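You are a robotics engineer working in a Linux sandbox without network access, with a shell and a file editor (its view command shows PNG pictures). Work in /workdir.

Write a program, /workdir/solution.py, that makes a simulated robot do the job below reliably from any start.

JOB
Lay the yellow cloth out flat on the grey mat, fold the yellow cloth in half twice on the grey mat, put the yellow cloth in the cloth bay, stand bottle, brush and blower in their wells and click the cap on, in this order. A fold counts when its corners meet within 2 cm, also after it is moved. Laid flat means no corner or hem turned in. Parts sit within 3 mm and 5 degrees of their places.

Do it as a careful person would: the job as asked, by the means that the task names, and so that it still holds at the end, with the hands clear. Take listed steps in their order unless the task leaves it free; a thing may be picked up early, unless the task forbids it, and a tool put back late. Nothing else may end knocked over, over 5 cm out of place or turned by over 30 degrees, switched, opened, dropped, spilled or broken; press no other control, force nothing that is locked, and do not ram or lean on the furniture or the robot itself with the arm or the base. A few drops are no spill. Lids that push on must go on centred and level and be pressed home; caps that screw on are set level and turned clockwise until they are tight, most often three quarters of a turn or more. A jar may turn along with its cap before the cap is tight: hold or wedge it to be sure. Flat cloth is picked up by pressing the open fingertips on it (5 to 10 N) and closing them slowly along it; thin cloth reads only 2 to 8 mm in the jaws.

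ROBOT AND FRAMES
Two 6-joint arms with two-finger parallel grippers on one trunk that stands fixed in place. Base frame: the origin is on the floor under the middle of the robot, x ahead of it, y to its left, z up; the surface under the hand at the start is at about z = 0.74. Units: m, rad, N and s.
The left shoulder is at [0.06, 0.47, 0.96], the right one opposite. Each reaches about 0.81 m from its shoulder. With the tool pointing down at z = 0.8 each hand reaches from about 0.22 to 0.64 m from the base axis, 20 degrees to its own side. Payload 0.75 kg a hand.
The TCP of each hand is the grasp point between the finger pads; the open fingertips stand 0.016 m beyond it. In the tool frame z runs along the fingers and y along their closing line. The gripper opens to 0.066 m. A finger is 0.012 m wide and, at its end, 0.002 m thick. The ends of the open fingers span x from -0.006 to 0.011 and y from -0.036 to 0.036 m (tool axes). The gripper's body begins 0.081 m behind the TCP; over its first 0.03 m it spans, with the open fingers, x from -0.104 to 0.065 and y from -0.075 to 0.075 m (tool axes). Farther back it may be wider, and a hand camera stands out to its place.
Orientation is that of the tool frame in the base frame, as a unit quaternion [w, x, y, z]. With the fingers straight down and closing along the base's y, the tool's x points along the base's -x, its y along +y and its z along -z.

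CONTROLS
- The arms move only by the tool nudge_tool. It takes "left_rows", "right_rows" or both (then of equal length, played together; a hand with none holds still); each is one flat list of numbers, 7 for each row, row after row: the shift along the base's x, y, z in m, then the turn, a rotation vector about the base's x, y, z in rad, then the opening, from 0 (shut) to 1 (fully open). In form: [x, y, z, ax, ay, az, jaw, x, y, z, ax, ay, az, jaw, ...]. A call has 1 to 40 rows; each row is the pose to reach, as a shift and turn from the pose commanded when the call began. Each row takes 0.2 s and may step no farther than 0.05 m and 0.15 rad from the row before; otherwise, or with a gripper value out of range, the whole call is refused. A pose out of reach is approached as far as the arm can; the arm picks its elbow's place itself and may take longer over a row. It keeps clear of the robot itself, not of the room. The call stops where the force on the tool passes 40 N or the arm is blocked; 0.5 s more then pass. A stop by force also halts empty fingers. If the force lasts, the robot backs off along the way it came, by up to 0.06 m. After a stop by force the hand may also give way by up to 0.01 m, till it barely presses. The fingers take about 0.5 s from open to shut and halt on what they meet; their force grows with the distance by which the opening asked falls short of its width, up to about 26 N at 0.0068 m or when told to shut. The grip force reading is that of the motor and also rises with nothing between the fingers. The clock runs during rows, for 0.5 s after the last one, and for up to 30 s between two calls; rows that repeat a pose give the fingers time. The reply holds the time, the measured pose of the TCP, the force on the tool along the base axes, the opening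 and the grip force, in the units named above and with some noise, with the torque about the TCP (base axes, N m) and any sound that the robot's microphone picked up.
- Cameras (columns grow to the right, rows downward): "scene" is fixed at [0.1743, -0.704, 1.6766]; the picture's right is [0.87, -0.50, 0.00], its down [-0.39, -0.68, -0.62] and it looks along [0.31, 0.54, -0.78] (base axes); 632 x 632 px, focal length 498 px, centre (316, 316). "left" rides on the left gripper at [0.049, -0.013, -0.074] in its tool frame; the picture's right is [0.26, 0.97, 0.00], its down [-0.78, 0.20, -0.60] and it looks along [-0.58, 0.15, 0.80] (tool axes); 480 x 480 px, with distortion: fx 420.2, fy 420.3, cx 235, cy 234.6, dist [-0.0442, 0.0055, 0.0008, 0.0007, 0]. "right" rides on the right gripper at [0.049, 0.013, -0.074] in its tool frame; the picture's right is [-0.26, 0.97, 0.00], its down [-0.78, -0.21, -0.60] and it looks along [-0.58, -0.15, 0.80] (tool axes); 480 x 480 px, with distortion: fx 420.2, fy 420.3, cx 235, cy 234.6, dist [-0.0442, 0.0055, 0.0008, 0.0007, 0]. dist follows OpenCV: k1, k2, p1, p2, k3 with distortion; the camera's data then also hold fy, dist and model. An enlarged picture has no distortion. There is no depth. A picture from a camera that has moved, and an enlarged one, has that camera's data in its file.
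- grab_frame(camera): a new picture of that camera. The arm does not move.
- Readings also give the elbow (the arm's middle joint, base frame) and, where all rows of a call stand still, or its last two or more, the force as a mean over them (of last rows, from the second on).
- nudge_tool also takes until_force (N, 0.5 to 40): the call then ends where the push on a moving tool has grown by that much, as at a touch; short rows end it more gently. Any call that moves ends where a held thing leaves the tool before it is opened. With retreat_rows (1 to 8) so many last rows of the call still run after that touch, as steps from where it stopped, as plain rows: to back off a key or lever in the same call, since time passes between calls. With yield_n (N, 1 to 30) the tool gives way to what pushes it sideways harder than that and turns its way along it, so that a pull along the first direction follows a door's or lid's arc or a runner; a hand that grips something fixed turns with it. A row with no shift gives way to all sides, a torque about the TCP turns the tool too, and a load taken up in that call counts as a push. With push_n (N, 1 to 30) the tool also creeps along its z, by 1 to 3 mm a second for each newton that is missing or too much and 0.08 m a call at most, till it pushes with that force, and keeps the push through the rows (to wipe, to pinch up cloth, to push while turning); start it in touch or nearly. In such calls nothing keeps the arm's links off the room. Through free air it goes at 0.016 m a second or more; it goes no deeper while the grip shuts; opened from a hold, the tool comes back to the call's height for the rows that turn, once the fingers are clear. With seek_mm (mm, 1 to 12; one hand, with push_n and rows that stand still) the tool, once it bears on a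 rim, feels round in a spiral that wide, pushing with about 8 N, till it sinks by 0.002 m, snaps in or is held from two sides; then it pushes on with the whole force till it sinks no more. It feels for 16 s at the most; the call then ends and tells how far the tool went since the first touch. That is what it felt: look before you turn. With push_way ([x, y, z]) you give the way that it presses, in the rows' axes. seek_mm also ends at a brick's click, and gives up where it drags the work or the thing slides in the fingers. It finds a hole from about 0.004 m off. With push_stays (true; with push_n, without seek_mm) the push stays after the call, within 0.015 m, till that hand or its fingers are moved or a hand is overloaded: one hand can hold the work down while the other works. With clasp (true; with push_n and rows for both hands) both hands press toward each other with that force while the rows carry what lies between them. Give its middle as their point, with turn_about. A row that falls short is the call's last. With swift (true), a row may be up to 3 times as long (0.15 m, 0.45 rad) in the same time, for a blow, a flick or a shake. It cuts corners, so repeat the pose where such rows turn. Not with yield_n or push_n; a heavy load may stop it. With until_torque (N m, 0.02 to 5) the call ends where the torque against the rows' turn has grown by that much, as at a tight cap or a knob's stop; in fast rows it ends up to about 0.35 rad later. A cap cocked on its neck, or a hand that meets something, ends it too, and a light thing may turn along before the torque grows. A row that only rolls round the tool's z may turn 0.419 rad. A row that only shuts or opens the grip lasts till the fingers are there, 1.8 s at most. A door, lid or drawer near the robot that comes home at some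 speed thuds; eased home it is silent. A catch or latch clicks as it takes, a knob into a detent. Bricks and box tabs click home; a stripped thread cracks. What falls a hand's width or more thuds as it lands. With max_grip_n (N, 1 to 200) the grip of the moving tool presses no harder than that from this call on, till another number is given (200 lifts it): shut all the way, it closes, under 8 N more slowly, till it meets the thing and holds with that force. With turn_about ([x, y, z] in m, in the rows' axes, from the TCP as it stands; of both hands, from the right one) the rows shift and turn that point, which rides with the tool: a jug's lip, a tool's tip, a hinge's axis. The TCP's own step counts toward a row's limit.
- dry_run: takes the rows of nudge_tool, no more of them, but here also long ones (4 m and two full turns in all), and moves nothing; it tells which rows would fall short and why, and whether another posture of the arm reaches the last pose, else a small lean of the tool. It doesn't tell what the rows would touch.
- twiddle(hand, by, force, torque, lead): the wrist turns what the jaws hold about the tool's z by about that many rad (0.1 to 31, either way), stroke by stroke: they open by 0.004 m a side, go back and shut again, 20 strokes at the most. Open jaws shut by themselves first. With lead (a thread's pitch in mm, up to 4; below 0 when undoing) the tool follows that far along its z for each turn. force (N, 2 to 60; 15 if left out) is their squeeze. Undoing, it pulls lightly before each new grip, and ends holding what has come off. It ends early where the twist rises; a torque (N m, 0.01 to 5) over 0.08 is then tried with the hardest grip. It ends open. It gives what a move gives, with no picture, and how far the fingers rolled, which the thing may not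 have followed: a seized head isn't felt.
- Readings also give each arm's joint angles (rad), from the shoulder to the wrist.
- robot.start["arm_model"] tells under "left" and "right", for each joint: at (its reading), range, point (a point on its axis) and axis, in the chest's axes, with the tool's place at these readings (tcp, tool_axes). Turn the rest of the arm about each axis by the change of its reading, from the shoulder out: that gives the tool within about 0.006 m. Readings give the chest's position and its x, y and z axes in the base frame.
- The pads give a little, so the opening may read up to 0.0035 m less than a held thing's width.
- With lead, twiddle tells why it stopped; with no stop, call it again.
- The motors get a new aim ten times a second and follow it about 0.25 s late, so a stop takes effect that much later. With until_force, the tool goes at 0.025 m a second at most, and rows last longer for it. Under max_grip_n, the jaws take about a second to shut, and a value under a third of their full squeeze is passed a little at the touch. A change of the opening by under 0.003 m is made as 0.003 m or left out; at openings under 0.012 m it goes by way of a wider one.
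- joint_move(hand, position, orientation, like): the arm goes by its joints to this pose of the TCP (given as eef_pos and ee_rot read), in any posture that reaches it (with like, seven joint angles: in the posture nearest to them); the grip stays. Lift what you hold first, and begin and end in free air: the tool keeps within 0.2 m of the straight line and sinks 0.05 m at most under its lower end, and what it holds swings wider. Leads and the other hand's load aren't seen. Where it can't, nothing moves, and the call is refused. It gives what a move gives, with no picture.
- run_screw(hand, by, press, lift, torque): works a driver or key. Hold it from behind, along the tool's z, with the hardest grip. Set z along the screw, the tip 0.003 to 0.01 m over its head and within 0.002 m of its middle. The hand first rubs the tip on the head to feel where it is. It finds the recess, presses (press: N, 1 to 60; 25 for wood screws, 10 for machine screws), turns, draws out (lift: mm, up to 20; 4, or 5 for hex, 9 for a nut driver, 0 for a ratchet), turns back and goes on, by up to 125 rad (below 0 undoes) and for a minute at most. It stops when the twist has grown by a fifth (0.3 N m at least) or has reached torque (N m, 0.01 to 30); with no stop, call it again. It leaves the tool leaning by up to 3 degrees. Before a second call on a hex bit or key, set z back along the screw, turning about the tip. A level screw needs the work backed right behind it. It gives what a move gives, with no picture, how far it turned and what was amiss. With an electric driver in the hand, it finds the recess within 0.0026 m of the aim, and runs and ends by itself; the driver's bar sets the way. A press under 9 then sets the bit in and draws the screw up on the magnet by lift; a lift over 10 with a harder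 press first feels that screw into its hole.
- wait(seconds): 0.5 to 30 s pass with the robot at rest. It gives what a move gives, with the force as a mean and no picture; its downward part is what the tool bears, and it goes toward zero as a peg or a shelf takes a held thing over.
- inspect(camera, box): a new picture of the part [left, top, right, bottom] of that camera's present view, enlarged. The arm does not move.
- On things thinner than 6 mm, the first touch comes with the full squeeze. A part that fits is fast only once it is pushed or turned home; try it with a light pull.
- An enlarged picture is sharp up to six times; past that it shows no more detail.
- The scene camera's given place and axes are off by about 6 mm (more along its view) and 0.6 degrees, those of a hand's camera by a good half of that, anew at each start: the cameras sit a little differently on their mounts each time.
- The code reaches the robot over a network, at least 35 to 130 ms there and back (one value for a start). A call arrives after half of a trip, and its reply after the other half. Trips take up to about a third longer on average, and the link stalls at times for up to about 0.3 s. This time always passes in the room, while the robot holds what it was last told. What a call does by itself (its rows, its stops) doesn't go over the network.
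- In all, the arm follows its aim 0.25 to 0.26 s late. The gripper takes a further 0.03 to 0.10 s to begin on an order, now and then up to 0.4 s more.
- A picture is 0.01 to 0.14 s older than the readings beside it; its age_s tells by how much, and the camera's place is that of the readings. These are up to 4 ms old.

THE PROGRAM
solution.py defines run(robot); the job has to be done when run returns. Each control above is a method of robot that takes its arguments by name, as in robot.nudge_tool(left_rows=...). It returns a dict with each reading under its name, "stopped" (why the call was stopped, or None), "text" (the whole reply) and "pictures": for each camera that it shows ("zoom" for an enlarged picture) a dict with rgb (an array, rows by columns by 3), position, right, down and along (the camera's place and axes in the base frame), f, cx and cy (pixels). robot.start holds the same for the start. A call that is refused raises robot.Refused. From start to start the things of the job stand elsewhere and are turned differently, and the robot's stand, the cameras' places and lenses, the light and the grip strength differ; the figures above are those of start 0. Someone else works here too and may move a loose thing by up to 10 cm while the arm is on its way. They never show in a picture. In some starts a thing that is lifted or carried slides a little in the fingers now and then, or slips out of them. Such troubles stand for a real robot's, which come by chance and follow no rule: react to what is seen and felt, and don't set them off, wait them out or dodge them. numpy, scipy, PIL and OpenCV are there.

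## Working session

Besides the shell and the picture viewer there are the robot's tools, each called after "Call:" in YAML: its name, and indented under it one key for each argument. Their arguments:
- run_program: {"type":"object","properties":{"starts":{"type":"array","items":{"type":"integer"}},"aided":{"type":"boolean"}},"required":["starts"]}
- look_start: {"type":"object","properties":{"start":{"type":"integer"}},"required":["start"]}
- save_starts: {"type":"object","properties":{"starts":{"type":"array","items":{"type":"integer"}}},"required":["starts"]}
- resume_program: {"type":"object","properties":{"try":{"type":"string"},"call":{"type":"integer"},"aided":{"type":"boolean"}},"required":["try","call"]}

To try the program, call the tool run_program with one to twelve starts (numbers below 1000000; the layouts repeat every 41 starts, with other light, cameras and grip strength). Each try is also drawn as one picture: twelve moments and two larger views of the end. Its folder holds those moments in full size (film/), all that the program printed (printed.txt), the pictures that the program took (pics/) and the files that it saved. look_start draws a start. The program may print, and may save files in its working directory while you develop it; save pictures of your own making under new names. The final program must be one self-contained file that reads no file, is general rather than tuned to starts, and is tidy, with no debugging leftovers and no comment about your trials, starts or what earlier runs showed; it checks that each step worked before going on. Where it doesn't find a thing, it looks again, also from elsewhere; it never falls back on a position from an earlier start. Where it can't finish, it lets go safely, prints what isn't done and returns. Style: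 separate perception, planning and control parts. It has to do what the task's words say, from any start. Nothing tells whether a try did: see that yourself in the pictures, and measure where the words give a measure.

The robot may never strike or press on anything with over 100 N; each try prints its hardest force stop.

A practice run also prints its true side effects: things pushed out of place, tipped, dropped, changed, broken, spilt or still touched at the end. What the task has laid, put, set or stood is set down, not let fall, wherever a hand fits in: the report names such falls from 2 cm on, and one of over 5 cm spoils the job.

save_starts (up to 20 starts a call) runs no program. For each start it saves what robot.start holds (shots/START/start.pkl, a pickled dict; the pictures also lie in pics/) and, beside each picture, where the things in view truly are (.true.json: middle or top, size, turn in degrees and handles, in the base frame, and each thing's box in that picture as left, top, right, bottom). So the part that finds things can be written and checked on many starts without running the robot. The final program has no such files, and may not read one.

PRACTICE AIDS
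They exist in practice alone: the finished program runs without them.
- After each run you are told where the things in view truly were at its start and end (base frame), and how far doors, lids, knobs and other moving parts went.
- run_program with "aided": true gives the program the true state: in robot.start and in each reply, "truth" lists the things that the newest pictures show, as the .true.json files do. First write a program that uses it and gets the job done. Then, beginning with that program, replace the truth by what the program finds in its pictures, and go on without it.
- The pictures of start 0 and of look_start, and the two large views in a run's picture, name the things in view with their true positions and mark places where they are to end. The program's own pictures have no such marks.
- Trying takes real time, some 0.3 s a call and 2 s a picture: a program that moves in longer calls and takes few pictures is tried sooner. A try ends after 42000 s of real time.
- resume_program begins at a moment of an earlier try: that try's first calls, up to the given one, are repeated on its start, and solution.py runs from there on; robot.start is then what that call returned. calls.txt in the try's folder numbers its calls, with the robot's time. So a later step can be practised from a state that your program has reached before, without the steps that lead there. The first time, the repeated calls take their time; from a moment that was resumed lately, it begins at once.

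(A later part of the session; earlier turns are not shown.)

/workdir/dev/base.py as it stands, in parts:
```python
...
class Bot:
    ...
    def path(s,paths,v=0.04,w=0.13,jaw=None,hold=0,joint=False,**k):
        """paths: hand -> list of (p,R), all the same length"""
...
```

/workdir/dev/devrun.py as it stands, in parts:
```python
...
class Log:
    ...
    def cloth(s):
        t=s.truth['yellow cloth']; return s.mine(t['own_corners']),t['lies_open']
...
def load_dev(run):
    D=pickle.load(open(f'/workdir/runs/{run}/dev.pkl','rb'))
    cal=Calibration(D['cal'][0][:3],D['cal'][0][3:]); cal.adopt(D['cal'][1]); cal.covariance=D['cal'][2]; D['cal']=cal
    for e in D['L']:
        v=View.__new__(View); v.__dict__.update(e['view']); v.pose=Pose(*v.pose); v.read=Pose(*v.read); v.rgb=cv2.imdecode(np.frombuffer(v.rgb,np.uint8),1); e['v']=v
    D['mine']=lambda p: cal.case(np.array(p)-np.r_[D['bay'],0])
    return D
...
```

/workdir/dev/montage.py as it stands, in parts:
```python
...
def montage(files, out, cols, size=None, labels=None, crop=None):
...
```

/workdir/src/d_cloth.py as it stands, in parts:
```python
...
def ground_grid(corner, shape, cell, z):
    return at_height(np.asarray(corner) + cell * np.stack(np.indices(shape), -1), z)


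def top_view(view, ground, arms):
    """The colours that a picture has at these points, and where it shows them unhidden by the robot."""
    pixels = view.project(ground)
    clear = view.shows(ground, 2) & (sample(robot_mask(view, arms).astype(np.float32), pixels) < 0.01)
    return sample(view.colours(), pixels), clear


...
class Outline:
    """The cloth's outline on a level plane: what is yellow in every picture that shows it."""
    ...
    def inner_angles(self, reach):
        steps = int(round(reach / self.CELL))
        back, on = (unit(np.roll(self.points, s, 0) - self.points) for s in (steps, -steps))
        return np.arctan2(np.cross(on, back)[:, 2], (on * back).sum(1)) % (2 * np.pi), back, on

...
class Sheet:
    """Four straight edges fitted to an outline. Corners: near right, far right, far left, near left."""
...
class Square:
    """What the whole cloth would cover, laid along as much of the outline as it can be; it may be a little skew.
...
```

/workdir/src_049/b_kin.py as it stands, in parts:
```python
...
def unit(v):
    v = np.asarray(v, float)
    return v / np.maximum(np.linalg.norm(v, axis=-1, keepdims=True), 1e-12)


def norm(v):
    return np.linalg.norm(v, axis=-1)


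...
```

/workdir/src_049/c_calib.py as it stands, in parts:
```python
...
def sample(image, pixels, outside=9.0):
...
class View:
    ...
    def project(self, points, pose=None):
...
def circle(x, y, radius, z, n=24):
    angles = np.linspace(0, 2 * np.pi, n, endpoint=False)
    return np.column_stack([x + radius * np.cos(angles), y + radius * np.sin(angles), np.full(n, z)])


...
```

```bash
cd /workdir; cat dev/story.py | head -30; python dev/story.py 051_18 051_22 051_28 | cut -c1-200
```

```text
import sys,re
for a in sys.argv[1:]:
    run=a.split(':')[0].replace('_','_start'); lo,hi=[float(x) for x in (a.split(':')+['0','9999'])[1:3]] if a.count(':')==2 else (0,9999)
    print('==',a); line=''
    for l in open(f'/workdir/runs/{run}/log.txt'):
        m=re.match(r'\[(\d+) (\d+)\] +(.*)',l)
        if not m or not lo<=float(m[2])<=hi: continue
        t,s=m[2],m[3]
        if s.startswith('pinched'): line+=' pinch '+' '.join('%s%s@%s/%.1f'%(h,c,dd,float(o)*1000) for h,c,dd,o in re.findall(r"'(\w)': \((\d), (\d+), \[.*?\], ([\d.]+)\)",s))
        elif s.startswith('stretched'): line+=' str '+s.split()[1]
        elif s.startswith('outline'):
            m2=re.match(r'outline area ([\d.]+) open ([\d.]+) sides (\[.*?\]) skew (\S+) z (\[.*?\])',s)
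            line+=f'\n {t}: A{m2[1]} sk{m2[4]} z{m2[5]}'.replace(', ',',') if m2 else f'\n {t}: A'+s.split()[2]
        elif s.startswith('square'): line+=' '+re.sub(r'square support ([\d.]+) skew (\S+) corners (\[.*?\]) faults (.*)',r'sup\1 q\2 \3 \4',s).replace(', ',',').replace(': ',':')
        elif s.startswith('true corners'): line+=' T'+str([int(b) for a_,b in re.findall(r'\((-?\d+), (\d+)\)',s)]).replace(' ','')
        elif s.startswith('ACT'): line+=' => '+('lay'+(' FLIP' if "'flip': 1" in s else '' if 'flip' in s else ' (opposite)') if 'spread_once' in s else s[4:].split(' lean')[0])
        elif s.startswith(('spreading','STOP','FAILED')): line+=' !!'+s[:60]
    print(line[1:])
== 051_18
 85: A0.23 pinch l3@22/2.7
 114: A0.40 pinch r3@23/2.3
 134: A0.43 pinch r3@22/1.9 l0@23/6.5 str 207 => lay FLIP
 171: A0.65 sup0.45 q1.5 [5,63,66,57] {16:63,32:66,48:57,23:65,40:68} T[2,118,143,102] pinch r2@25/3.0
 205: A0.30 pinch r2@25/2.7 l0@14/4.2 str 354 => lay (opposite)
 246: A0.29 pinch l3@77/2.7 r2@10/2.3 str 282 => lay FLIP
 296: A0.45 pinch l3@21/2.3 r2@22/3.0 str 265 => lay
 344: A0.84 sk14.4 z[4,1,3,8] sup0.45 q5.3 [31,51,8,18] {0:31,16:51,48:18,4:47} T[26,97,8,16] => draw [40, -2]
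 367: A0.96 sk11.7 z[2,1,2,5] sup0.78 q1.0 [7,45,8,7] {16:45} T[8,87,8,5] => draw [-41, -3]
 390: A0.97 sk11.5 z[4,1,2,2] sup0.87 q0.0 [5,48,6,3] {16:48} T[7,90,5,2] pinch l3@17/3.0 r2@27/3.0 => lay FLIP
 428: A0.86 sk1.0 z[4,6,15,5] sup0.64 q-2.0 [6,53,35,8] {16:53,32:35,22:45} T[4,110,75,6] pinch l0@24/2.3 r1@22/3.4 => lay
 466: A0.94 sk-0.4 z[3,8,2,9] sup0.75 q-1.5 [9,0,6,21] {0:9,48:21} T[5,3,5,14] => draw [48, 5] !!FAILED spread the cloth does not lie flat ['flat', 'spread']
== 051_22
 146: A0.20 !!STOP stopped in row 1 (right hand): the held thing left the  pinch r2@18/2.9
 170: A0.37 !!STOP stopped in row 2 (left hand): the held thing left the t pinch r2@18/2.9 l0@17/1.9 str 364 => lay (opposite)
 207: A0.49 pinch l1@10/4.6
 236: A0.45 pinch r1@37/2.4 !!STOP stopped in row 4 (right hand): the held thing left the 
 261: A0.44 pinch l3@12/2.9 r2@17/1.9 str 282 => lay FLIP
 315: A0.76 sk9.0 z[52,22,2,3] sup0.49 q1.5 [65,42,5,50] {0:65,16:42,48:50} T[79,66,2,84] pinch l0@13/2.6 r1@32/3.1 !!STOP stopped in row 22 (left hand): the held thing left the 
 367: A0.32
 374: A0.33 pinch l0@63/2.4 r3@17/5.5 str 255 => lay FLIP
 413: A0.47 pinch r0@24/2.6
 447: A0.31 pinch r0@25/2.6 l1@87/4.1 str 315 => lay FLIP !!FAILED spread the cloth does not lie flat ['flat', 'spread']
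== 051_28
 73: A0.23 pinch l1@5/7.4
 107: A0.57 pinch r1@5/3.9
 127: A0.58 pinch r1@5/3.5 l0@24/2.3 str 225 => lay FLIP
 168: A0.79 sk4.1 z[3,4,31,1] sup0.47 q-0.3 [54,77,4,5] {0:54,16:77,9:55} T[100,114,21,3] pinch l3@22/2.7 r2@18/3.9 !!STOP stopped in row 21 (right hand): the held thing left the
 211: A0.41 pinch l3@18/2.7
 239: A0.39 pinch r3@14/4.3
 273: A0.47 pinch r3@17/2.0 l1@27/2.0 str 351 => lay
 313: A0.43 pinch l2@100/4.3 r3@21/2.7 str 258 => lay FLIP
 364: A0.43 pinch l0@13/8.6 r3@17/3.1 str 251 => lay
 412: A0.80 sk-6.8 z[1,19,1,9] sup0.39 q1.3 [67,47,13,12] {0:67,16:47,32:13,48:12,39:11} T[104,57,17,12] pinch l1@21/3.9 r2@21/4.3 !!STOP stopped in row 16 (left hand): the held thing left the 
 457: A0.22 pinch r3@45/3.1
 486: A0.38 pinch r3@28/3.1 l1@22/3.1 str 353 => lay FLIP !!FAILED spread the cloth does not lie flat ['flat', 'spread']
```

```bash
cd /workdir; python dev/story.py 051_19:0:277 051_20:0:326 051_24:0:232 051_26:0:347 051_29:0:286 051_30:0:377 051_31:0:291 051_32:0:315 051_34:0:314 | cut -c1-170
```

```text
== 051_19:0:277
 74: A0.20 pinch l0@18/7.8
 102: A0.24 pinch r0@22/5.9
 124: A0.28 pinch r0@28/2.6 l3@22/2.6 str 247 => lay FLIP
 167: A0.83 sk-2.2 z[3,31,9,1] sup0.54 q-4.7 [7,58,33,8] {16:58,32:33,11:40,27:40} T[5,89,92,7] pinch l2@22/3.3 r1@18/8.1 => lay
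 211: A0.96 sk-0.6 z[5,1,1,7] sup0.80 q-2.2 [9,12,6,18] {0:9,16:12,48:18} T[11,11,2,13] => draw [38, -1]
 232: A1.01 sk0.1 z[5,1,1,5] sup0.87 q-0.8 [3,7,4,4] {} T[4,6,1,2] => unskew -2.8
 254: A1.01 sk0.7 z[3,1,1,5] sup0.87 q-0.3 [1,6,5,4] {} T[6,6,2,2] => unskew -2.3
 276: A1.01 sk1.3 z[4,1,1,5] sup0.89 q0.3 [1,7,6,4] {} T[5,6,2,2]
== 051_20:0:326
 76: A0.22 pinch l0@25/6.2
 107: A0.24 pinch r0@21/2.3
 129: A0.27 pinch r0@21/2.3 l3@26/4.1 str 215 => lay FLIP
 174: A0.83 sk-2.9 z[2,14,10,1] sup0.44 q2.2 [12,22,50,17] {0:12,16:22,32:50,48:17,26:44,37:43} T[11,29,61,19] pinch l2@25/2.5 r1@22/2.5 => lay
 213: A0.87 sk-2.6 z[3,12,1,9] sup0.46 q-2.5 [17,1,18,34] {0:17,32:18,48:34,39:40} T[13,10,19,29] => draw [30, 1]
 239: A0.99 sk-0.7 z[2,13,1,7] sup0.95 q-0.8 [3,1,6,3] {} T[2,7,7,1] => unskew -2.8
 259: A1.00 sk0.4 z[1,12,1,8] sup0.90 q0.5 [2,1,6,4] {} T[3,6,5,2] => draw [-22, -1]
 283: A1.00 sk-0.2 z[2,13,1,5] sup0.92 q-1.0 [5,3,4,3] {} T[5,10,4,4] => draw [32, -3]
 304: A1.01 sk0.0 z[2,10,1,6] sup0.86 q-0.5 [1,3,5,2] {} T[5,7,4,1] => unskew -2.6
 325: A1.01 sk0.9 z[1,10,1,5] sup0.89 q0.5 [1,1,4,1] {} T[3,6,4,3]
== 051_24:0:232
 43: A0.19 pinch l0@33/2.8
 68: A0.39 pinch r0@20/5.6
 91: A0.53 pinch r0@19/2.4 l3@22/2.8 str 260 => lay FLIP
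 135: A0.83 sk-10.7 z[1,10,7,1] sup0.49 q-3.5 [49,47,33,7] {0:49,16:47,32:33,11:22,28:42} T[88,93,78,4]
 143: A0.83 sk-10.7 z[1,10,7,1] sup0.48 q-2.8 [51,47,34,5] {0:51,16:47,32:34,11:21,28:42} T[90,91,79,3] !!STOP stopped in row 3 (right hand): the held thing left the  pin
 186: A0.87 sk-0.4 z[3,10,4,10] sup0.59 q1.2 [31,17,5,7] {0:31,16:17,8:50} T[25,21,6,1] => draw [68, 35]
 211: A0.97 sk-0.7 z[3,9,5,9] sup0.84 q-1.0 [10,7,6,7] {0:10} T[10,11,8,3] => draw [-30, -11]
 231: A0.99 sk-0.1 z[3,9,5,5] sup0.96 q-1.0 [2,5,1,2] {} T[3,11,4,2]
== 051_26:0:347
 69: A0.20 pinch l0@23/6.9
 97: A0.32 pinch r0@20/2.0
 116: A0.43 pinch r0@20/2.0 l3@22/2.9 str 267 => lay FLIP
 159: A0.91 sk-4.1 z[1,18,5,1] sup0.65 q-3.0 [9,27,37,6] {16:27,32:37,28:35} T[5,68,80,5] pinch l2@17/2.9 r1@22/3.2 => lay
 203: A0.97 sk-1.2 z[2,10,7,6] sup0.83 q-1.5 [11,1,2,11] {0:11,48:11} T[12,9,7,6] => draw [50, 4]
 224: A1.01 sk-1.2 z[1,6,10,5] sup0.85 q-1.5 [7,1,4,4] {} T[8,6,4,2] => unskew -3.6
 245: A1.01 sk0.1 z[1,6,5,5] sup0.90 q-0.7 [4,2,2,3] {} T[9,6,5,1] => draw [-28, -9]
 264: A1.02 sk-0.5 z[1,6,5,2] sup0.81 q-1.0 [5,2,5,1] {} T[3,3,2,1] => draw [44, 3]
 284: A1.02 sk-0.1 z[1,7,5,3] sup0.79 q-1.0 [4,2,2,1] {} T[8,7,4,1] => unskew -3.1
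 306: A0.99 sk1.5 z[1,7,6,3] sup0.92 q1.0 [6,2,0,3] {} T[6,5,4,1] => draw [-36, -13]
 326: A1.00 sk1.0 z[1,7,6,3] sup0.95 q1.0 [7,2,1,2] {} T[4,3,2,1] => draw [44, -4]
 346: A1.00 sk1.1 z[1,5,6,3] sup0.91 q1.2 [8,2,2,1] {} T[7,3,4,1]
== 051_29:0:286
 104: A0.21 pinch l0@27/1.7
 132: A0.32 pinch r0@24/1.7
 155: A0.46 pinch r0@24/1.7 l3@23/3.3 str 265 => lay FLIP
 195: A1.00 sk-1.7 z[1,4,1,1] sup0.91 q-2.5 [6,2,5,5] {} T[4,5,4,3]
 204: A0.99 sk-1.7 z[1,4,1,1] sup0.93 q-2.2 [6,5,5,5] {} T[5,5,4,2] pinch l2@25/3.0 r1@22/4.3 => lay
 244: A0.96 sk0.0 z[8,4,1,7] sup0.75 q-2.5 [6,6,3,21] {48:21} T[6,7,3,14] => draw [36, -6]
 264: A1.00 sk-0.3 z[5,1,1,7] sup0.90 q-0.8 [3,3,3,6] {} T[3,2,3,4] => unskew -2.8
 285: A1.00 sk1.0 z[3,1,1,8] sup0.91 q0.8 [2,2,5,6] {} T[6,4,3,5]
== 051_30:0:377
 118: A0.23 pinch l0@19/1.6
 144: A0.35 pinch r0@20/1.9
 161: A0.43 pinch r0@21/1.9 l3@23/2.7 str 266 => lay FLIP
 202: A0.83 sk-4.7 z[1,24,30,1] sup0.53 q-4.8 [16,61,26,8] {0:16,16:61,32:26,10:21,20:51} T[23,107,82,6] pinch l2@24/2.2 r1@28/2.2 => lay
 240: A0.86 sk-4.2 z[1,1,1,9] sup0.65 q-0.8 [42,7,7,26] {0:42,48:26,4:25,55:38} T[45,5,2,17] => draw [69, 23]
 265: A0.97 sk-1.7 z[1,1,1,14] sup0.84 q-1.0 [12,6,6,10] {0:12,48:10} T[10,5,1,4] => draw [-33, -8]
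 290: A0.99 sk-2.1 z[1,1,1,5] sup0.94 q-1.5 [8,8,5,4] {} T[6,6,2,1] => draw [39, 5]
 311: A0.99 sk-1.4 z[1,1,2,6] sup0.94 q-0.5 [8,6,3,3] {} T[7,5,3,2] => unskew -2.2
 332: A1.00 sk-0.1 z[1,1,3,6] sup0.96 q0.5 [6,5,3,3] {} T[5,3,3,1] => draw [-23, -12]
 353: A0.99 sk-0.3 z[1,1,3,5] sup0.95 q0.0 [6,6,2,3] {} T[3,5,2,2] => draw [32, -5]
 376: A1.00 sk-0.2 z[1,1,3,6] sup0.94 q0.5 [6,5,2,3] {} T[4,3,4,1]
== 051_31:0:291
 69: A0.20 pinch l0@19/2.4
 95: A0.26 pinch r0@21/2.2
 114: A0.40 pinch r0@20/2.2 l3@21/2.4 str 267 => lay FLIP
 152: A0.88 sk-1.5 z[1,41,11,6] sup0.63 q-2.7 [13,25,40,8] {0:13,16:25,32:40,23:41} T[11,83,72,4]
 161: A0.87 sk-1.5 z[1,41,11,6] sup0.63 q-2.2 [14,30,42,8] {0:14,16:30,32:42,22:41} T[11,82,71,4] pinch l2@19/2.4 r1@24/1.9 => lay
 205: A0.96 sk-0.6 z[1,5,2,5] sup0.78 q-1.5 [12,4,4,14] {0:12,48:14,59:9} T[12,6,5,15] => draw [30, 3]
 226: A0.99 sk-0.3 z[1,3,2,5] sup0.88 q-0.5 [8,4,4,9] {} T[5,5,4,8] => unskew -2.6
 246: A0.99 sk1.3 z[1,3,2,6] sup0.90 q0.8 [5,2,5,10] {} T[4,3,4,7] => draw [-29, -10]
 269: A0.99 sk0.6 z[1,3,2,4] sup0.94 q1.0 [5,3,5,4] {} T[3,3,5,2] => draw [32, 2]
 290: A0.99 sk0.5 z[1,3,2,4] sup0.92 q0.5 [6,4,5,5] {} T[4,5,4,6]
== 051_32:0:315
 72: A0.19 pinch l2@18/2.6
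 100: A0.40 pinch r2@24/3.9
 124: A0.63 pinch r2@25/1.9 l1@18/4.3 str 342 => lay (opposite)
 161: A0.54 !!STOP stopped in row 2 (right hand): the force on the tool pa pinch l3@40/1.5 r2@15/2.4 str 296 => lay FLIP
 202: A0.79 sk8.9 z[12,1,2,6] sup0.60 q3.0 [57,12,7,78] {0:57,16:12,48:78} T[100,19,5,136] pinch l0@19/3.4 r1@4/2.7 => lay
 248: A0.89 sk4.5 z[3,6,1,1] sup0.63 q0.8 [4,37,22,5] {16:37,32:22,22:39} T[3,49,21,3] => draw [-58, -11]
 267: A0.99 sk3.6 z[3,4,1,1] sup0.87 q0.2 [2,9,7,4] {} T[3,26,3,1] => draw [41, -5]
 294: A1.00 sk3.7 z[3,2,1,1] sup0.92 q0.5 [0,7,2,2] {} T[4,22,1,0] => unskew 2.2
 314: A1.01 sk2.4 z[2,2,1,1] sup0.86 q-0.8 [1,8,2,1] {} T[4,22,1,2]
== 051_34:0:314
 54: A0.22 pinch l2@25/3.1
 79: A0.43 pinch r2@18/4.8
 102: A0.42 pinch r2@19/4.1 l0@25/1.7 str 363 => lay (opposite)
 148: A0.39 pinch l0@18/2.0 r3@25/0.0 !!STOP stopped in row 3 (right hand): the held thing left the  pinch l0@18/2.0 r3@51/0.0
 191: A0.44 pinch l3@7/2.7 r2@10/2.7 str 254 => lay FLIP
 246: A0.74 sk0.2 z[36,1,1,15] sup0.52 q2.8 [92,11,7,70] {0:92,16:11,48:70} T[135,21,5,102] pinch l0@25/3.1 r1@7/4.1 => lay
 288: A0.95 sk3.7 z[2,1,12,1] sup0.73 q-0.8 [7,27,1,15] {16:27,48:15} T[6,34,1,13] => draw [-80, -11]
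 313: A1.00 sk1.6 z[4,1,9,1] sup0.94 q0.5 [6,7,2,7] {} T[4,12,1,4]
```

```bash
cd /workdir; for s in 22 28; do grep -n -B3 -A3 "STOP" runs/051_start$s/log.txt | cut -c1-230 | tail -22; done; grep -B2 -A1 "left the" runs/051_start28/trace.txt | cut -c1-150;  grep -B2 -A1 "left the" runs/051_start22/trace.txt | cut -c1-150
```

```text
26-[94 170] outline area 0.37 ([[393, 200, 741], [373, 129, 741], [415, -116, 823], [600, 58, 742]], 0.38) [((0.93), 3, 4), ((1.0), 0, 4), ((0.58), 1, 18)]
27-[96 174] pinch {'l': ([399, 180, 740], (-1.18), (0.0), (0.6806046604918514))}
28:[101 180] STOP stopped in row 2 (left hand): the held thing left the tool; the commanded pose is now the measured one
29-[102 183] pinched {'r': (2, 18, [414, -99, 819], 0.0029), 'l': (0, 17, [396, 179, 742], 0.0019)} ([[391, 196, 744], [370, 125, 741], [416, -117, 824], [600, 58, 742]], 0.38)
30-[103 185] carried {'r': (2, 19, [445, -155, 833], 0.0024), 'l': (0, 16, [448, 114, 846], 0.0019)} ([[438, 127, 849], [391, 64, 741], [436, -165, 846], [615, 27, 742]], 0.37)
31-[107 196] stretched 364 {'r': (2, 19, [446, -154, 832], 0.0024), 'l': (0, 16, [446, 211, 834], 0.0019)}
--
40-[129 236] outline area 0.45 ([[327, 143, 747], [408, -14, 752], [380, -199, 754], [602, 13, 742]], 0.47) [((1.0), 2, 10), ((0.89), 3, 2), ((1.0), 0, 4)]
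41-[131 240] pinch {'r': ([380, -37, 740], (-0.21), (0.0), (0.6969696969696969))}
42-[136 253] pinched {'r': (1, 37, [381, -38, 741], 0.0024)} ([[327, 143, 747], [408, -17, 756], [379, -197, 754], [602, 13, 742]], 0.46)
43:[137 255] STOP stopped in row 4 (right hand): the held thing left the tool; the commanded pose is now the measured one
44-[137 255] carry raised Failed('the cloth slipped out')
45-[137 255] spread_once raised Failed('the cloth slipped out')
46-[142 261] outline area 0.44 ([[327, 143, 747], [408, -14, 755], [380, -198, 754], [602, 13, 742]], 0.47) [((1.0), 2, 8), ((0.69), 3, 2), ((1.0), 0, 4)]
--
58-[164 315]    true corners [(52, 79), (22, 66), (2, 2), (3, 84)] long 1
59-[167 320] pinch {'l': ([522, 10, 740], (-1.55), (0.7), (0.6969696969696969)), 'r': ([523, -234, 740], (-0.75), (0.0), (0.6969696969696969))}
60-[172 340] pinched {'l': (0, 13, [529, 5, 746], 0.0026), 'r': (1, 32, [529, -233, 741], 0.0031)} ([[530, 17, 741], [515, -223, 768], [311, -261, 794], [324, -3, 742]], 0.7)
61:[173 346] STOP stopped in row 22 (left hand): the held thing left the tool; the commanded pose is now the measured one
62-[173 346] carry raised Failed('the cloth slipped out')
63-[173 346] spread_once raised Failed('the cloth slipped out')
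64-[177 356] carried {'r': (1, 30, [407, -99, 750], 0.0029)} ([[305, -151, 741], [393, -87, 773], [260, -125, 616], [295, -340, 750]], 0.37)
30-[92 168]    true corners [(3, 100), (4, 114), (31, 21), (1, 3)] long 1
31-[95 172] pinch {'l': ([376, 58, 740], (-0.7), (0.0), (0.6969696969696969)), 'r': ([402, -173, 740], (0.88), (0.0), (0.6969696969696969))}
32-[101 185] pinched {'l': (3, 22, [378, 53, 742], 0.0027), 'r': (2, 18, [405, -166, 742], 0.0039)} ([[652, 95, 757], [595, -155, 745], [395, -151, 742], [362, 62, 754]], 0.66)
33:[102 190] STOP stopped in row 21 (right hand): the held thing left the tool; the commanded pose is now the measured one
34-[102 190] carry raised Failed('the cloth slipped out')
35-[102 190] spread_once raised Failed('the cloth slipped out')
36-[106 200] carried {'l': (3, 22, [364, 96, 745], 0.0027)} ([[515, 152, 742], [558, 72, 741], [485, 91, 741], [345, 107, 742]], 0.36)
--
79-[207 412]    true corners [(1, 104), (19, 57), (1, 17), (9, 12)] long 1
80-[210 416] pinch {'l': ([336, 89, 740], (-1.08), (0.0), (0.6969696969696969)), 'r': ([349, -143, 740], (0.7), (0.0), (0.6969696969696969))}
81-[216 434] pinched {'l': (1, 21, [337, 84, 743], 0.0039), 'r': (2, 21, [353, -137, 742], 0.0043)} ([[601, 112, 742], [328, 100, 750], [368, -122, 741], [625, -185, 741]], 0.78)
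82:[217 439] STOP stopped in row 16 (left hand): the held thing left the tool; the commanded pose is now the measured one
83-[217 439] carry raised Failed('the cloth slipped out')
84-[217 439] spread_once raised Failed('the cloth slipped out')
85-[221 448] carried {'r': (2, 11, [358, -99, 750], 0.0035)} ([[269, -155, 741], [261, -112, 769], [355, -89, 745], [275, -151, 741]], 0.22)
100 177.5 {'left_rows': 3, 'right_rows': 3, 'push_n': 6.0, 'push_way': [0, 0, -1]} ('l', [381, 54, 758], [-4, 6, 11], 0.046) ('r', [405, -169, 760], [
101 184.9 {'left_rows': 6, 'right_rows': 6} ('l', [380, 50, 757], [-4, 3, 8], 0.0027) ('r', [406, -166, 760], [-4, -1, 10], 0.0039) 
102 190.4 {'left_rows': 21, 'right_rows': 21} ('l', [580, 85, 1076], [-12, 9, -7], 0.0027) ('r', [581, -211, 1071], [1, 1, 2], 0.0) stopped in row 21 
103 191.4 {'right_rows': 1} ('l', [580, 85, 1076], [-7, 6, -6], 0.0027) ('r', [581, -211, 1069], [4, 2, 2], 0.0331) 
--
215 422.5 {'left_rows': 3, 'right_rows': 3, 'push_n': 6.0, 'push_way': [0, 0, -1]} ('l', [338, 85, 758], [-4, 6, 12], 0.0456) ('r', [352, -140, 760], 
216 434.4 {'left_rows': 6, 'right_rows': 6} ('l', [339, 81, 758], [-5, 7, 12], 0.0039) ('r', [354, -138, 760], [-2, -2, 11], 0.0043) 
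217 439.1 {'left_rows': 16, 'right_rows': 16} ('l', [262, 88, 1067], [-2, 3, -3], 0.0) ('r', [258, -171, 1070], [0, -2, 0], 0.0035) stopped in row 16 
218 440.5 {'left_rows': 1} ('l', [262, 88, 1067], [-2, 3, -2], 0.0331) ('r', [258, -171, 1070], [-1, 0, 0], 0.0035) 
86 153.9 {'right_rows': 2} ('l', [363, 418, 1070], [9, -2, 4], 0.066) ('r', [448, 21, 760], [2, 2, 4], 0.0276) 
87 155.1 {'right_rows': 3, 'push_n': 6.0, 'push_way': [0, 0, -1]} ('l', [362, 418, 1070], [8, -2, 3], 0.066) ('r', [448, 21, 759], [-3, -7, 12], 0.028
88 156.6 {'right_rows': 6} ('l', [362, 418, 1070], [1, 0, 0], 0.066) ('r', [447, 22, 758], [4, 4, 2], 0.0194) stopped in row 1 (right hand): the held 
89 163.2 {'right_rows': 6} ('l', [362, 418, 1070], [1, 0, 0], 0.066) ('r', [447, 22, 759], [3, 4, 1], 0.0029) 
--
99 177.2 {'left_rows': 2} ('l', [402, 174, 759], [3, -2, 5], 0.0451) ('r', [418, -101, 835], [7, 4, -4], 0.0029) 
100 178.4 {'left_rows': 3, 'push_n': 6.0, 'push_way': [0, 0, -1]} ('l', [402, 174, 758], [1, -1, 15], 0.0451) ('r', [418, -101, 835], [5, 4, -4], 0.00
101 180.2 {'left_rows': 6} ('l', [398, 172, 759], [-5, 3, 1], 0.0233) ('r', [418, -101, 835], [1, 0, 1], 0.0029) stopped in row 2 (left hand): the hel
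102 182.6 {'left_rows': 6} ('l', [399, 172, 759], [-4, 3, 0], 0.0019) ('r', [418, -101, 835], [0, 0, 0], 0.0029) 
--
135 245.3 {'right_rows': 3, 'push_n': 6.0, 'push_way': [0, 0, -1]} ('l', [361, 417, 1069], [8, -2, 2], 0.066) ('r', [386, -33, 755], [-6, -9, 12], 0.0
136 252.8 {'right_rows': 6} ('l', [360, 417, 1069], [6, -1, 0], 0.066) ('r', [387, -34, 756], [-7, -8, 14], 0.0024) 
137 254.7 {'right_rows': 25} ('l', [360, 417, 1069], [1, -1, 0], 0.066) ('r', [385, -31, 809], [0, -1, 0], 0.0) stopped in row 4 (right hand): the hel
138 255.9 {'right_rows': 1} ('l', [360, 417, 1069], [1, 0, 1], 0.066) ('r', [385, -31, 809], [2, 3, 1], 0.0331) 
--
171 325.6 {'left_rows': 3, 'right_rows': 3, 'push_n': 6.0, 'push_way': [0, 0, -1]} ('l', [537, 17, 769], [-14, 10, 9], 0.0458) ('r', [534, -234, 757],
172 340.4 {'left_rows': 6, 'right_rows': 6} ('l', [539, 16, 768], [-3, 1, 6], 0.0026) ('r', [536, -232, 757], [0, 1, 11], 0.0031) 
173 345.9 {'left_rows': 22, 'right_rows': 22} ('l', [266, 8, 1070], [2, -5, 4], 0.0) ('r', [269, -259, 1066], [-7, -6, -7], 0.0029) stopped in row 22 
174 346.9 {'left_rows': 1} ('l', [266, 7, 1070], [5, -14, 8], 0.0331) ('r', [270, -259, 1066], [-6, -6, -5], 0.0029) 
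```

```bash
cd /workdir/dev; cat > dogear.py <<'E'
import sys; sys.path.insert(0,'/workdir/dev')
from devrun import *
rows=[]
for run in sorted(glob.glob('/workdir/runs/04[789]_*')+glob.glob('/workdir/runs/05[1-9]_*')):
    D=pickle.load(open(run+'/dev.pkl','rb'))
    for e in D['events']:
        if e['kind']!='outline' or e['stage']!='spread' or e['area']<.95*CLOTH_SIDE**2: continue
        o=Outline.__new__(Outline); o.points,o.known,o.centre=e['points'],e['known'],e['centre']; sh=Sheet(o); q=Square(o)
        near=np.degrees(o.inner_angles(.010)[0])
        for k,c in enumerate(sh.corners):
            C=e['C'][norm(e['C']-c).argmin()]; dist=norm(o.points-c); i=dist.argmin(); m=dist<.03
            if not m.any(): continue
            inside=norm((C-o.points)[:,:2]).min()
            rows.append((norm((C-q.corners[k])[:2])*1e3,inside*1e3,(C[2]-TABLE)*1e3,q.lack[16*k]*1e3,sh.blunt[k]*1e3,near[m].min(),run[-11:],e['n'],k))
pickle.dump(rows,open('/tmp/dog.pkl','wb'))
E
python dogear.py; python - <<'E'
import pickle,numpy as np
R=pickle.load(open('/tmp/dog.pkl','rb')); A=np.array([r[:6] for r in R]); print(len(R))
ear=A[:,1]>6
print('good: lack,blunt,angle pct',np.percentile(A[~ear][:,3:],[50,90,97,99,100],axis=0).round(0).T)
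for r in sorted(R,key=lambda r:r[3]):
    if r[1]>6 and r[3]<16: print(np.round(r[:6]),r[6:])
print('good but blunt')
for r in R:
    if r[1]<=6 and r[5]>122 and r[3]<12: print(np.round(r[:6]),r[6:])
E
```

```text
703
good: lack,blunt,angle pct [[  5.  14.  18.  21.  29.]
 [  3.  10.  15.  16.  22.]
 [106. 131. 142. 148. 152.]]
[18. 11. 16.  0.  1. 87.] ('047_start17', 141, 1)
[ 4.  7.  5.  3.  1. 97.] ('051_start20', 153, 3)
[ 5.  9.  3.  3.  1. 97.] ('048_start14', 211, 3)
[23. 25. -1.  4.  1. 97.] ('/049_start0', 159, 0)
[ 7. 10.  4.  4.  3. 97.] ('048_start14', 178, 0)
[ 7. 11.  4.  4.  2. 97.] ('048_start14', 118, 0)
[ 6.  8.  2.  4.  2. 97.] ('047_start23', 129, 3)
[ 21.  14.  16.   4.   3. 129.] ('047_start25', 151, 1)
[  3.   6.  10.   4.   3. 111.] ('/049_start0', 143, 3)
[ 5. 10.  2.  5.  3. 97.] ('051_start20', 153, 0)
[  5.   7.   2.   5.   3. 109.] ('047_start23', 156, 3)
[ 5.  9.  3.  5.  3. 99.] ('048_start14', 118, 3)
[10. 14.  3.  5.  2. 97.] ('048_start14', 211, 0)
[  1.   6.   1.   5.   2. 103.] ('049_start10', 238, 3)
[ 21.  14.  16.   5.   4. 120.] ('047_start25', 232, 1)
[ 21.  13.  16.   5.   4. 117.] ('047_start25', 178, 1)
[ 7. 11.  4.  5.  2. 96.] ('051_start18', 199, 0)
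[ 6. 11.  6.  5.  0. 97.] ('049_start14', 240, 0)
[ 13.   8.  10.   5.   6. 145.] ('049_start12', 185, 2)
[ 22.  13.  16.   5.   3. 118.] ('047_start25', 124, 1)
[ 4.  6.  1.  5.  1. 97.] ('047_start17', 141, 0)
[ 22.  14.  16.   6.   4. 121.] ('047_start25', 205, 1)
[  2.   6.   6.   6.   4. 105.] ('047_start21', 198, 3)
[  7.  13.   3.   6.   3. 112.] ('048_start14', 178, 3)
[ 6.  7.  3.  6.  3. 99.] ('/049_start2', 176, 0)
[ 4.  8.  6.  7.  2. 97.] ('049_start12', 171, 0)
[ 14.   8.  10.   7.   4. 144.] ('049_start12', 199, 2)
[ 21.  12.   2.   7.   5. 119.] ('051_start32', 167, 1)
[  4.   7.   1.   7.   6. 104.] ('048_start16', 174, 1)
[ 21.  12.   2.   7.   6. 114.] ('051_start32', 182, 1)
[ 22.  13.  16.   8.   4. 126.] ('047_start25', 218, 1)
[ 23.  14.  16.   8.   4. 126.] ('047_start25', 191, 1)
[ 23.  13.  16.   9.   4. 129.] ('047_start25', 165, 1)
[ 18.   9.  10.   9.   5. 136.] ('049_start12', 171, 2)
[  5.   9.   1.   9.   5. 114.] ('/049_start5', 146, 0)
[ 23.  12.  16.   9.   5. 120.] ('047_start25', 137, 1)
[  4.   6.   2.   9.   5. 110.] ('/047_start9', 99, 0)
[ 26.  14.   4.   9.   4. 115.] ('051_start32', 150, 1)
[  7.   7.   1.  11.   5. 111.] ('/049_start0', 128, 0)
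[  4.   6.  16.  11.  10. 121.] ('049_start13', 247, 3)
[10.  8.  8. 11.  4. 87.] ('/049_start0', 251, 3)
[ 6.  9.  4. 11.  5. 97.] ('/049_start2', 161, 0)
[  6.   6.  14.  11.  11. 116.] ('/049_start4', 167, 3)
[  6.   6.  14.  12.  11. 116.] ('/049_start4', 162, 3)
[ 12.  11.   8.  12.  10. 104.] ('/049_start0', 159, 3)
[11.  7.  7. 12.  7. 86.] ('051_start29', 135, 3)
[10. 13.  8. 13.  6. 98.] ('/049_start0', 128, 3)
[ 7.  6.  6. 13.  6. 79.] ('/049_start8', 127, 3)
[  8.   6.  11.  14.  14. 129.] ('/049_start0', 213, 3)
[ 32.  16.   1.  15.  14. 122.] ('/047_start6', 137, 1)
[ 33.  17.   1.  16.  12. 126.] ('/047_start6', 124, 1)
[ 32.  16.   1.  16.  13. 134.] ('/047_start6', 204, 1)
good but blunt
[  2.   3.   5.   5.   3. 129.] ('047_start21', 185, 3)
[  8.   3.  13.  11.   9. 139.] ('047_start21', 246, 3)
[ 11.   1.   1.  12.  11. 138.] ('047_start39', 125, 3)
[  9.   3.   1.  10.  10. 129.] ('047_start39', 152, 3)
[  3.   3.   1.   7.   4. 125.] ('/047_start6', 137, 0)
[  3.   3.   1.   5.   3. 123.] ('/047_start6', 164, 0)
[  3.   3.   1.   6.   3. 131.] ('/047_start6', 217, 0)
[  5.   1.   1.   5.   8. 140.] ('048_start12', 129, 1)
[  8.   0.   1.   8.   5. 141.] ('048_start12', 144, 1)
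[  7.   1.   1.   5.   3. 122.] ('048_start14', 246, 2)
[ 13.   2.  13.  12.   8. 138.] ('048_start14', 246, 3)
[  4.   3.   1.   6.   2. 123.] ('048_start16', 186, 2)
[  3.   1.   8.   5.   5. 126.] ('048_start16', 229, 0)
[  5.   1.   1.   6.   2. 127.] ('048_start16', 229, 2)
[  9.   2.  10.  10.   8. 140.] ('048_start16', 229, 3)
[  8.   2.   1.   9.   1. 129.] ('048_start16', 244, 2)
[ 11.   0.  17.  10.   4. 128.] ('/048_start2', 167, 0)
[  6.   2.  14.   6.   3. 131.] ('/048_start2', 181, 0)
[  9.   2.  15.  10.   6. 141.] ('/048_start2', 195, 0)
[  7.   2.  15.   8.   4. 139.] ('/048_start2', 210, 0)
[  2.   2.   2.   4.   1. 131.] ('/049_start0', 231, 1)
[ 11.   1.   9.  12.   9. 138.] ('049_start10', 238, 0)
[  7.   3.   1.  10.   6. 138.] ('049_start10', 238, 1)
[  5.   3.  11.   7.   5. 126.] ('049_start12', 185, 3)
[  6.   3.  13.   9.   3. 126.] ('049_start12', 199, 3)
[  7.   1.   1.   8.   3. 127.] ('/049_start5', 217, 2)
[  6.   5.  13.  10.  10. 128.] ('/049_start5', 217, 3)
[  7.   6.  13.  11.   9. 128.] ('/049_start5', 249, 3)
[  3.   2.   1.   4.   3. 129.] ('/049_start8', 127, 2)
[  5.   1.   2.   6.   5. 127.] ('051_start18', 199, 2)
[ 11.   1.   1.  12.   8. 131.] ('051_start19', 104, 1)
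[  5.   3.   1.   7.   8. 123.] ('051_start19', 119, 1)
[  1.   4.   1.   5.   4. 124.] ('051_start19', 119, 2)
[  1.   2.   1.   4.   7. 122.] ('051_start19', 134, 1)
[  3.   2.   1.   5.   7. 123.] ('051_start19', 148, 1)
[  4.   1.   1.   4.   4. 123.] ('051_start20', 153, 2)
[  3.   2.   1.   4.   4. 125.] ('051_start20', 182, 2)
[ 10.   2.   1.  11.   5. 138.] ('051_start30', 144, 0)
[  6.   2.   1.   8.   5. 136.] ('051_start30', 161, 0)
[  6.   4.   1.   8.   5. 127.] ('051_start30', 161, 1)
[  7.   1.   1.   8.   5. 139.] ('051_start30', 175, 0)
[  5.   4.   1.   6.   4. 125.] ('051_start30', 175, 1)
[  5.   2.   1.   6.   5. 131.] ('051_start30', 190, 0)
[  3.   4.   1.   5.   4. 127.] ('051_start30', 190, 1)
[  3.   3.   1.   6.   4. 127.] ('051_start30', 205, 0)
[  5.   3.   1.   6.   4. 123.] ('051_start30', 205, 1)
[  4.   2.   1.   6.   4. 127.] ('051_start30', 221, 0)
[  3.   5.   1.   5.   5. 128.] ('051_start30', 221, 1)
[  1.   3.   1.   1.   0. 125.] ('051_start32', 182, 2)
```

```bash
cd /workdir/dev; cat > ears.py <<'E'
import sys; sys.path.insert(0,'/workdir/dev')
from devrun import *
T=[]
for a in sys.argv[2:]:
    run,n,k=a.split(':'); D=load_dev(run.replace('_','_start')); n=int(n); k=int(k)
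    e=[e for e in D['events'] if e['kind']=='outline' and e['n']==n][0]
    o=Outline.__new__(Outline); o.points,o.known,o.centre=e['points'],e['known'],e['centre']; c=Square(o).corners[k]; C=e['C'][norm(e['C']-c).argmin()]
    V=[x['v'] for x in D['L'] if n-3<=x['n']<=n and x['v'].camera!='scene'][-2:]
    for v in V:
        g=ground_grid(c[:2]-.04,(160,160),.0005,TABLE+.002); img=sample(v.rgb.astype(np.float32),v.project(g)).astype(np.uint8)[::-1,::-1].copy()
        p=((c[:2]+.04-C[:2])/.0005)[::-1]; cv2.circle(img,tuple(int(x) for x in p),2,(255,0,0),-1); T.append((img,f'{a} {v.camera[0]} z{(C[2]-TABLE)*1e3:.0f}'))
montage([t[0] for t in T],sys.argv[1],6,250,[t[1] for t in T])
E
python ears.py /tmp/a.png 051_32:182:1 047_25:232:1 049_12:199:2 047_6:204:1 047_17:141:1 049_0:159:0 051_30:205:0 051_30:221:1 051_19:148:1
```

```text
(no output)
```

View /tmp/a.png

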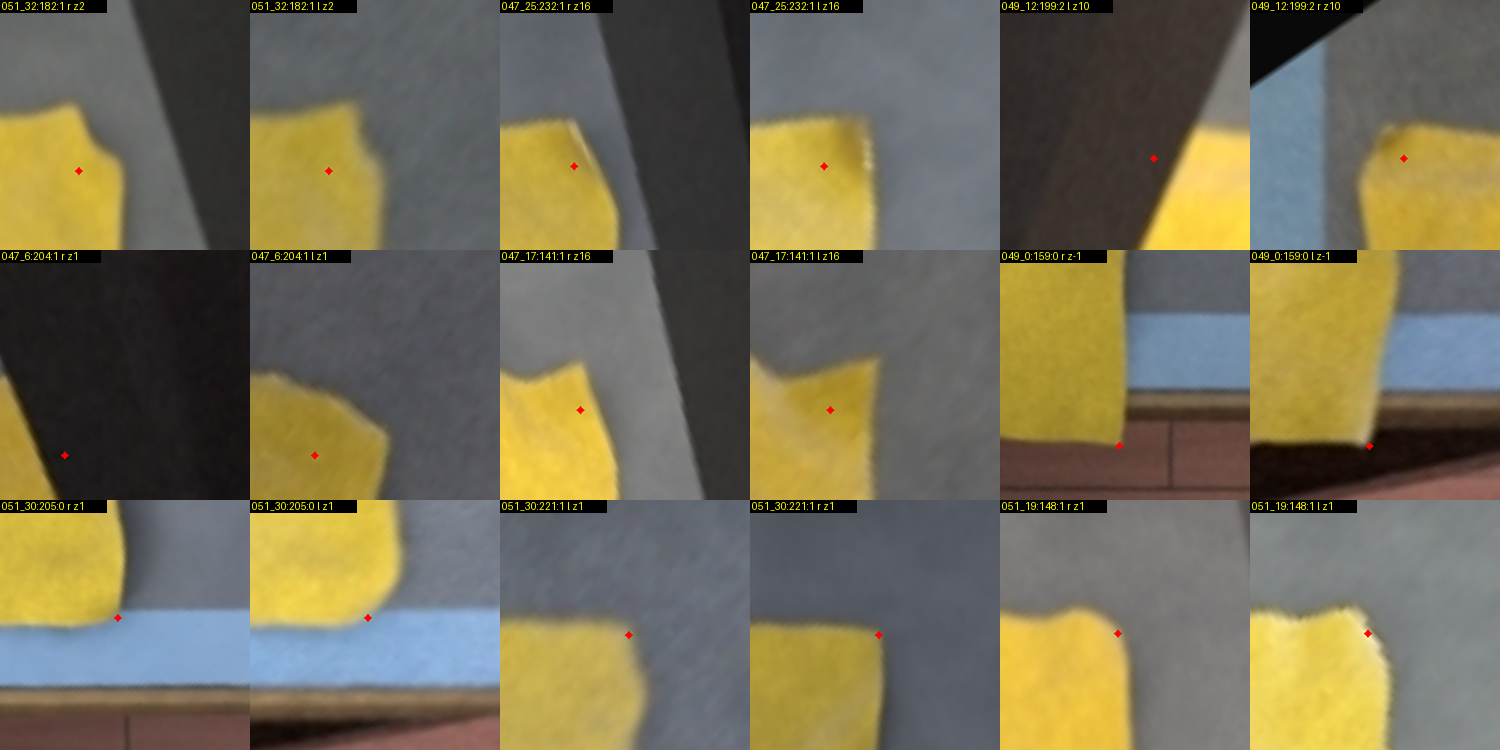

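```bash
cd /workdir/dev; cat > dogear2.py <<'E'
import sys; sys.path.insert(0,'/workdir/dev')
from devrun import *
def missing(view,cal,corner,a,b):
    """a, b: along the edges, inward"""
    s=np.arange(-.016,.075,.001); g=corner+s[:,None,None]*a+s[None,:,None]*b; g[...,2]=TABLE+.002
    col,clear=top_view(view,g,cal.arm)
    if clear[:50,:50].mean()<.97 or clear.mean()<.8: return None
    blue=col[...,1]; level=(np.median(blue[36:60,36:60])+np.median(blue[:6]))/2; cloth=(blue<level)&clear
    e0=s[0]+.001*np.median((~cloth[:40,46:76]).sum(0))-.0005; e1=s[0]+.001*np.median((~cloth[46:76,:40]).sum(1))-.0005
    u,v=np.meshgrid(s-e0,s-e1,indexing='ij')
    box=(u>0)&(v>0)&(u+v<.022)
    return (box&~cloth).sum(), 1e3*((u+v)[cloth].min())
rows=[]
for run in sorted(glob.glob('/workdir/runs/04[789]_*')+glob.glob('/workdir/runs/05[1-9]_*')):
    D=load_dev(run.split('/')[-1])
    for e in D['events']:
        if e['kind']!='outline' or e['stage']!='spread' or e['area']<.95*CLOTH_SIDE**2: continue
        o=Outline.__new__(Outline); o.points,o.known,o.centre=e['points'],e['known'],e['centre']; sh=Sheet(o); q=Square(o)
        V={x['v'].camera:x['v'] for x in D['L'] if e['n']-3<=x['n']<=e['n']}
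        for k,c in enumerate(sh.corners):
            C=e['C'][norm(e['C']-c).argmin()]; inside=norm((C-o.points)[:,:2]).min()
            a,b=unit(sh.corners[k-1]-c),unit(sh.corners[(k+1)%4]-c); own='right' if k<2 else 'left'; oth='left' if k<2 else 'right'
            m=[(missing(V[h],D['cal'],c,a,b) if h in V else None) or (-1,-1) for h in (own,oth)]
            rows.append((norm((C-c)[:2])*1e3,inside*1e3,(C[2]-TABLE)*1e3,q.lack[16*k]*1e3,*m[0],*m[1],run[-11:],e['n'],k))
pickle.dump(rows,open('/tmp/dog2.pkl','wb'))
E
time python dogear2.py; python - <<'E'
import pickle,numpy as np
R=[r for r in pickle.load(open('/tmp/dog2.pkl','rb')) if r[3]<13]; A=np.array([r[:8] for r in R]); print(len(R),(A[:,4]<0).mean())
ear=A[:,0]>13
g=A[~ear&(A[:,4]>=0)]; print('good pct',np.percentile(g[:,4:6],[50,80,90,95,97,99,100],axis=0).round(0).T)
for r in R:
    if r[0]>13: print(np.round(r[:8]),r[8:])
print('good but blunt')
for r in R:
    if r[0]<=13 and r[4]>70: print(np.round(r[:8]),r[8:])
E
```

```text
577 0.512998266897747
good pct [[ 17.  54.  90. 138. 156. 185. 204.]
 [  2.   5.   8.  12.  15.  16.  17.]]
[14.  4. 15. 12. -1. -1. 99.  5.] ('047_start17', 127, 1)
[18. 11. 16.  0. -1. -1. 77.  3.] ('047_start17', 141, 1)
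[14.  5. 17.  8. -1. -1. -1. -1.] ('047_start17', 155, 1)
[14.  5. 17.  7. -1. -1. -1. -1.] ('047_start17', 170, 1)
[19. 13. 16.  5. -1. -1. 21.  4.] ('047_start25', 124, 1)
[18. 12. 16.  9. -1. -1. 45.  5.] ('047_start25', 137, 1)
[19. 14. 16.  4. -1. -1. 20.  4.] ('047_start25', 151, 1)
[18. 13. 16.  9. -1. -1. 45.  6.] ('047_start25', 165, 1)
[19. 13. 16.  5. -1. -1. 38.  4.] ('047_start25', 178, 1)
[19. 14. 16.  8. -1. -1. 46.  6.] ('047_start25', 191, 1)
[20. 14. 16.  6. -1. -1. 42.  5.] ('047_start25', 205, 1)
[19. 13. 16.  8. -1. -1. 52.  6.] ('047_start25', 218, 1)
[19. 14. 16.  5. -1. -1. 35.  5.] ('047_start25', 232, 1)
[ 14.   3.   6.  12.  -1.  -1. 193.  17.] ('047_start25', 266, 2)
[22.  5.  8. 10. -1. -1. 94.  8.] ('048_start13', 126, 1)
[15.  5.  8. 11. -1. -1. 82.  6.] ('048_start13', 139, 1)
[14. 14.  3.  5. 17.  0. 44.  3.] ('048_start14', 211, 0)
[25. 25. -1.  4.  0. -4. 55.  0.] ('/049_start0', 159, 0)
[ 20.   3.  25.   7.  -1.  -1.   0. -14.] ('/049_start0', 231, 2)
[17.  2. 23.  3. -1. -1. 16. -7.] ('/049_start0', 251, 2)
[14.  9. 10.  9. -1. -1. 13.  5.] ('049_start12', 171, 2)
[14.  8. 10.  5. -1. -1. 25.  7.] ('049_start12', 185, 2)
[22. 14.  4.  9. -1. -1.  0. -1.] ('051_start32', 150, 1)
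[20. 12.  2.  7. -1. -1. 45.  4.] ('051_start32', 167, 1)
[20. 12.  2.  7. -1. -1. 59.  5.] ('051_start32', 182, 1)
good but blunt
[  8.   5.  14.  12. 153.  15.  -1.  -1.] ('047_start21', 232, 3)
[  7.   3.  13.  11. 117.  13.  -1.  -1.] ('047_start21', 246, 3)
[ 8.  3.  6.  6. 76.  8. -1. -1.] ('047_start21', 259, 3)
[  4.   3.   9.  10. 110.  10.  49.   7.] ('047_start23', 243, 0)
[  9.   2.   1.  10. 178.  15.  -1.  -1.] ('047_start39', 139, 3)
[  9.   3.   1.  10. 195.  16.  -1.  -1.] ('047_start39', 152, 3)
[  7.   2.   1.   9. 139.  12.  -1.  -1.] ('047_start39', 166, 3)
[  7.   1.   1.   8. 158.  14.  -1.  -1.] ('047_start39', 181, 3)
[ 11.   3.   1.  10. 121.  10. 136.  12.] ('/047_start9', 113, 3)
[  9.   2.   1.  10. 106.   8.  -1.  -1.] ('/047_start9', 128, 3)
[  6.   4.   1.   9. 102.  10. 155.  13.] ('/047_start9', 141, 3)
[  6.   2.   1.   9.  76.   8. 174.  13.] ('/047_start9', 156, 3)
[  5.   3.  11.  12. 153.  14. 128.  11.] ('048_start16', 174, 0)
[  5.   2.   9.   6. 109.  10.  -1.  -1.] ('048_start16', 186, 0)
[ 4.  1.  8.  5. 71.  9. -1. -1.] ('048_start16', 229, 0)
[  5.   4.  11.  12. 138.  11.  -1.  -1.] ('/048_start8', 184, 3)
[11. 13.  8. 13. 71.  3. -1. -1.] ('/049_start0', 128, 3)
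[ 13.  11.   8.  12. 144.  11.  -1.  -1.] ('/049_start0', 159, 3)
[  4.   4.   7.   8. 124.   7.  -1.  -1.] ('/049_start0', 231, 0)
[  8.   1.   9.  12.  99.  13. 158.  14.] ('049_start10', 238, 0)
[  5.   6.  16.  11. 141.  13.  -1.  -1.] ('049_start13', 247, 3)
[ 6.  2.  2.  8. 78.  7. -1. -1.] ('049_start14', 203, 3)
[ 7.  1.  1.  6. 93.  8. -1. -1.] ('049_start14', 218, 3)
[  6.   2.   1.   6. 100.   9.  -1.  -1.] ('049_start14', 224, 3)
[ 7.  5.  1.  5. 89.  7. -1. -1.] ('049_start14', 240, 3)
[12.  9.  4. 11. 84. -1. 67.  6.] ('/049_start2', 161, 0)
[  6.   6.  14.  12. 201.  17.  -1.  -1.] ('/049_start4', 162, 3)
[  6.   6.  14.  11. 204.  16.  -1.  -1.] ('/049_start4', 167, 3)
[  5.   9.   1.   9.  76.   5. 115.   9.] ('/049_start5', 146, 0)
[  6.   5.  13.  10. 174.  15.  -1.  -1.] ('/049_start5', 217, 3)
[  8.   5.  14.   9. 181.  16.  -1.  -1.] ('/049_start5', 234, 3)
[  8.   6.  13.  11. 182.  15.  -1.  -1.] ('/049_start5', 249, 3)
[  4.   4.  17.  10. 164.  16.  78.   3.] ('/049_start8', 127, 0)
[  7.   4.   8.   9.  72.   5. 130.   6.] ('/049_start8', 196, 0)
[  6.   2.   1.   5.  86.  12. 124.  12.] ('051_start19', 148, 1)
[  6.   4.   2.  11. 115.   8.  -1.  -1.] ('051_start26', 107, 0)
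[  5.   5.   1.   7. 108.   9. 137.  11.] ('051_start26', 122, 0)
[  5.   6.   1.   6.  79.   7. 148.  13.] ('051_start26', 199, 0)
[  4.   6.   1.   9.  81.   7. 151.  13.] ('051_start26', 213, 0)
[  4.   5.   1.   8. 125.   8. 132.  11.] ('051_start31', 131, 0)
real	1m47.713s
user	1m41.984s
sys	0m5.277s
```

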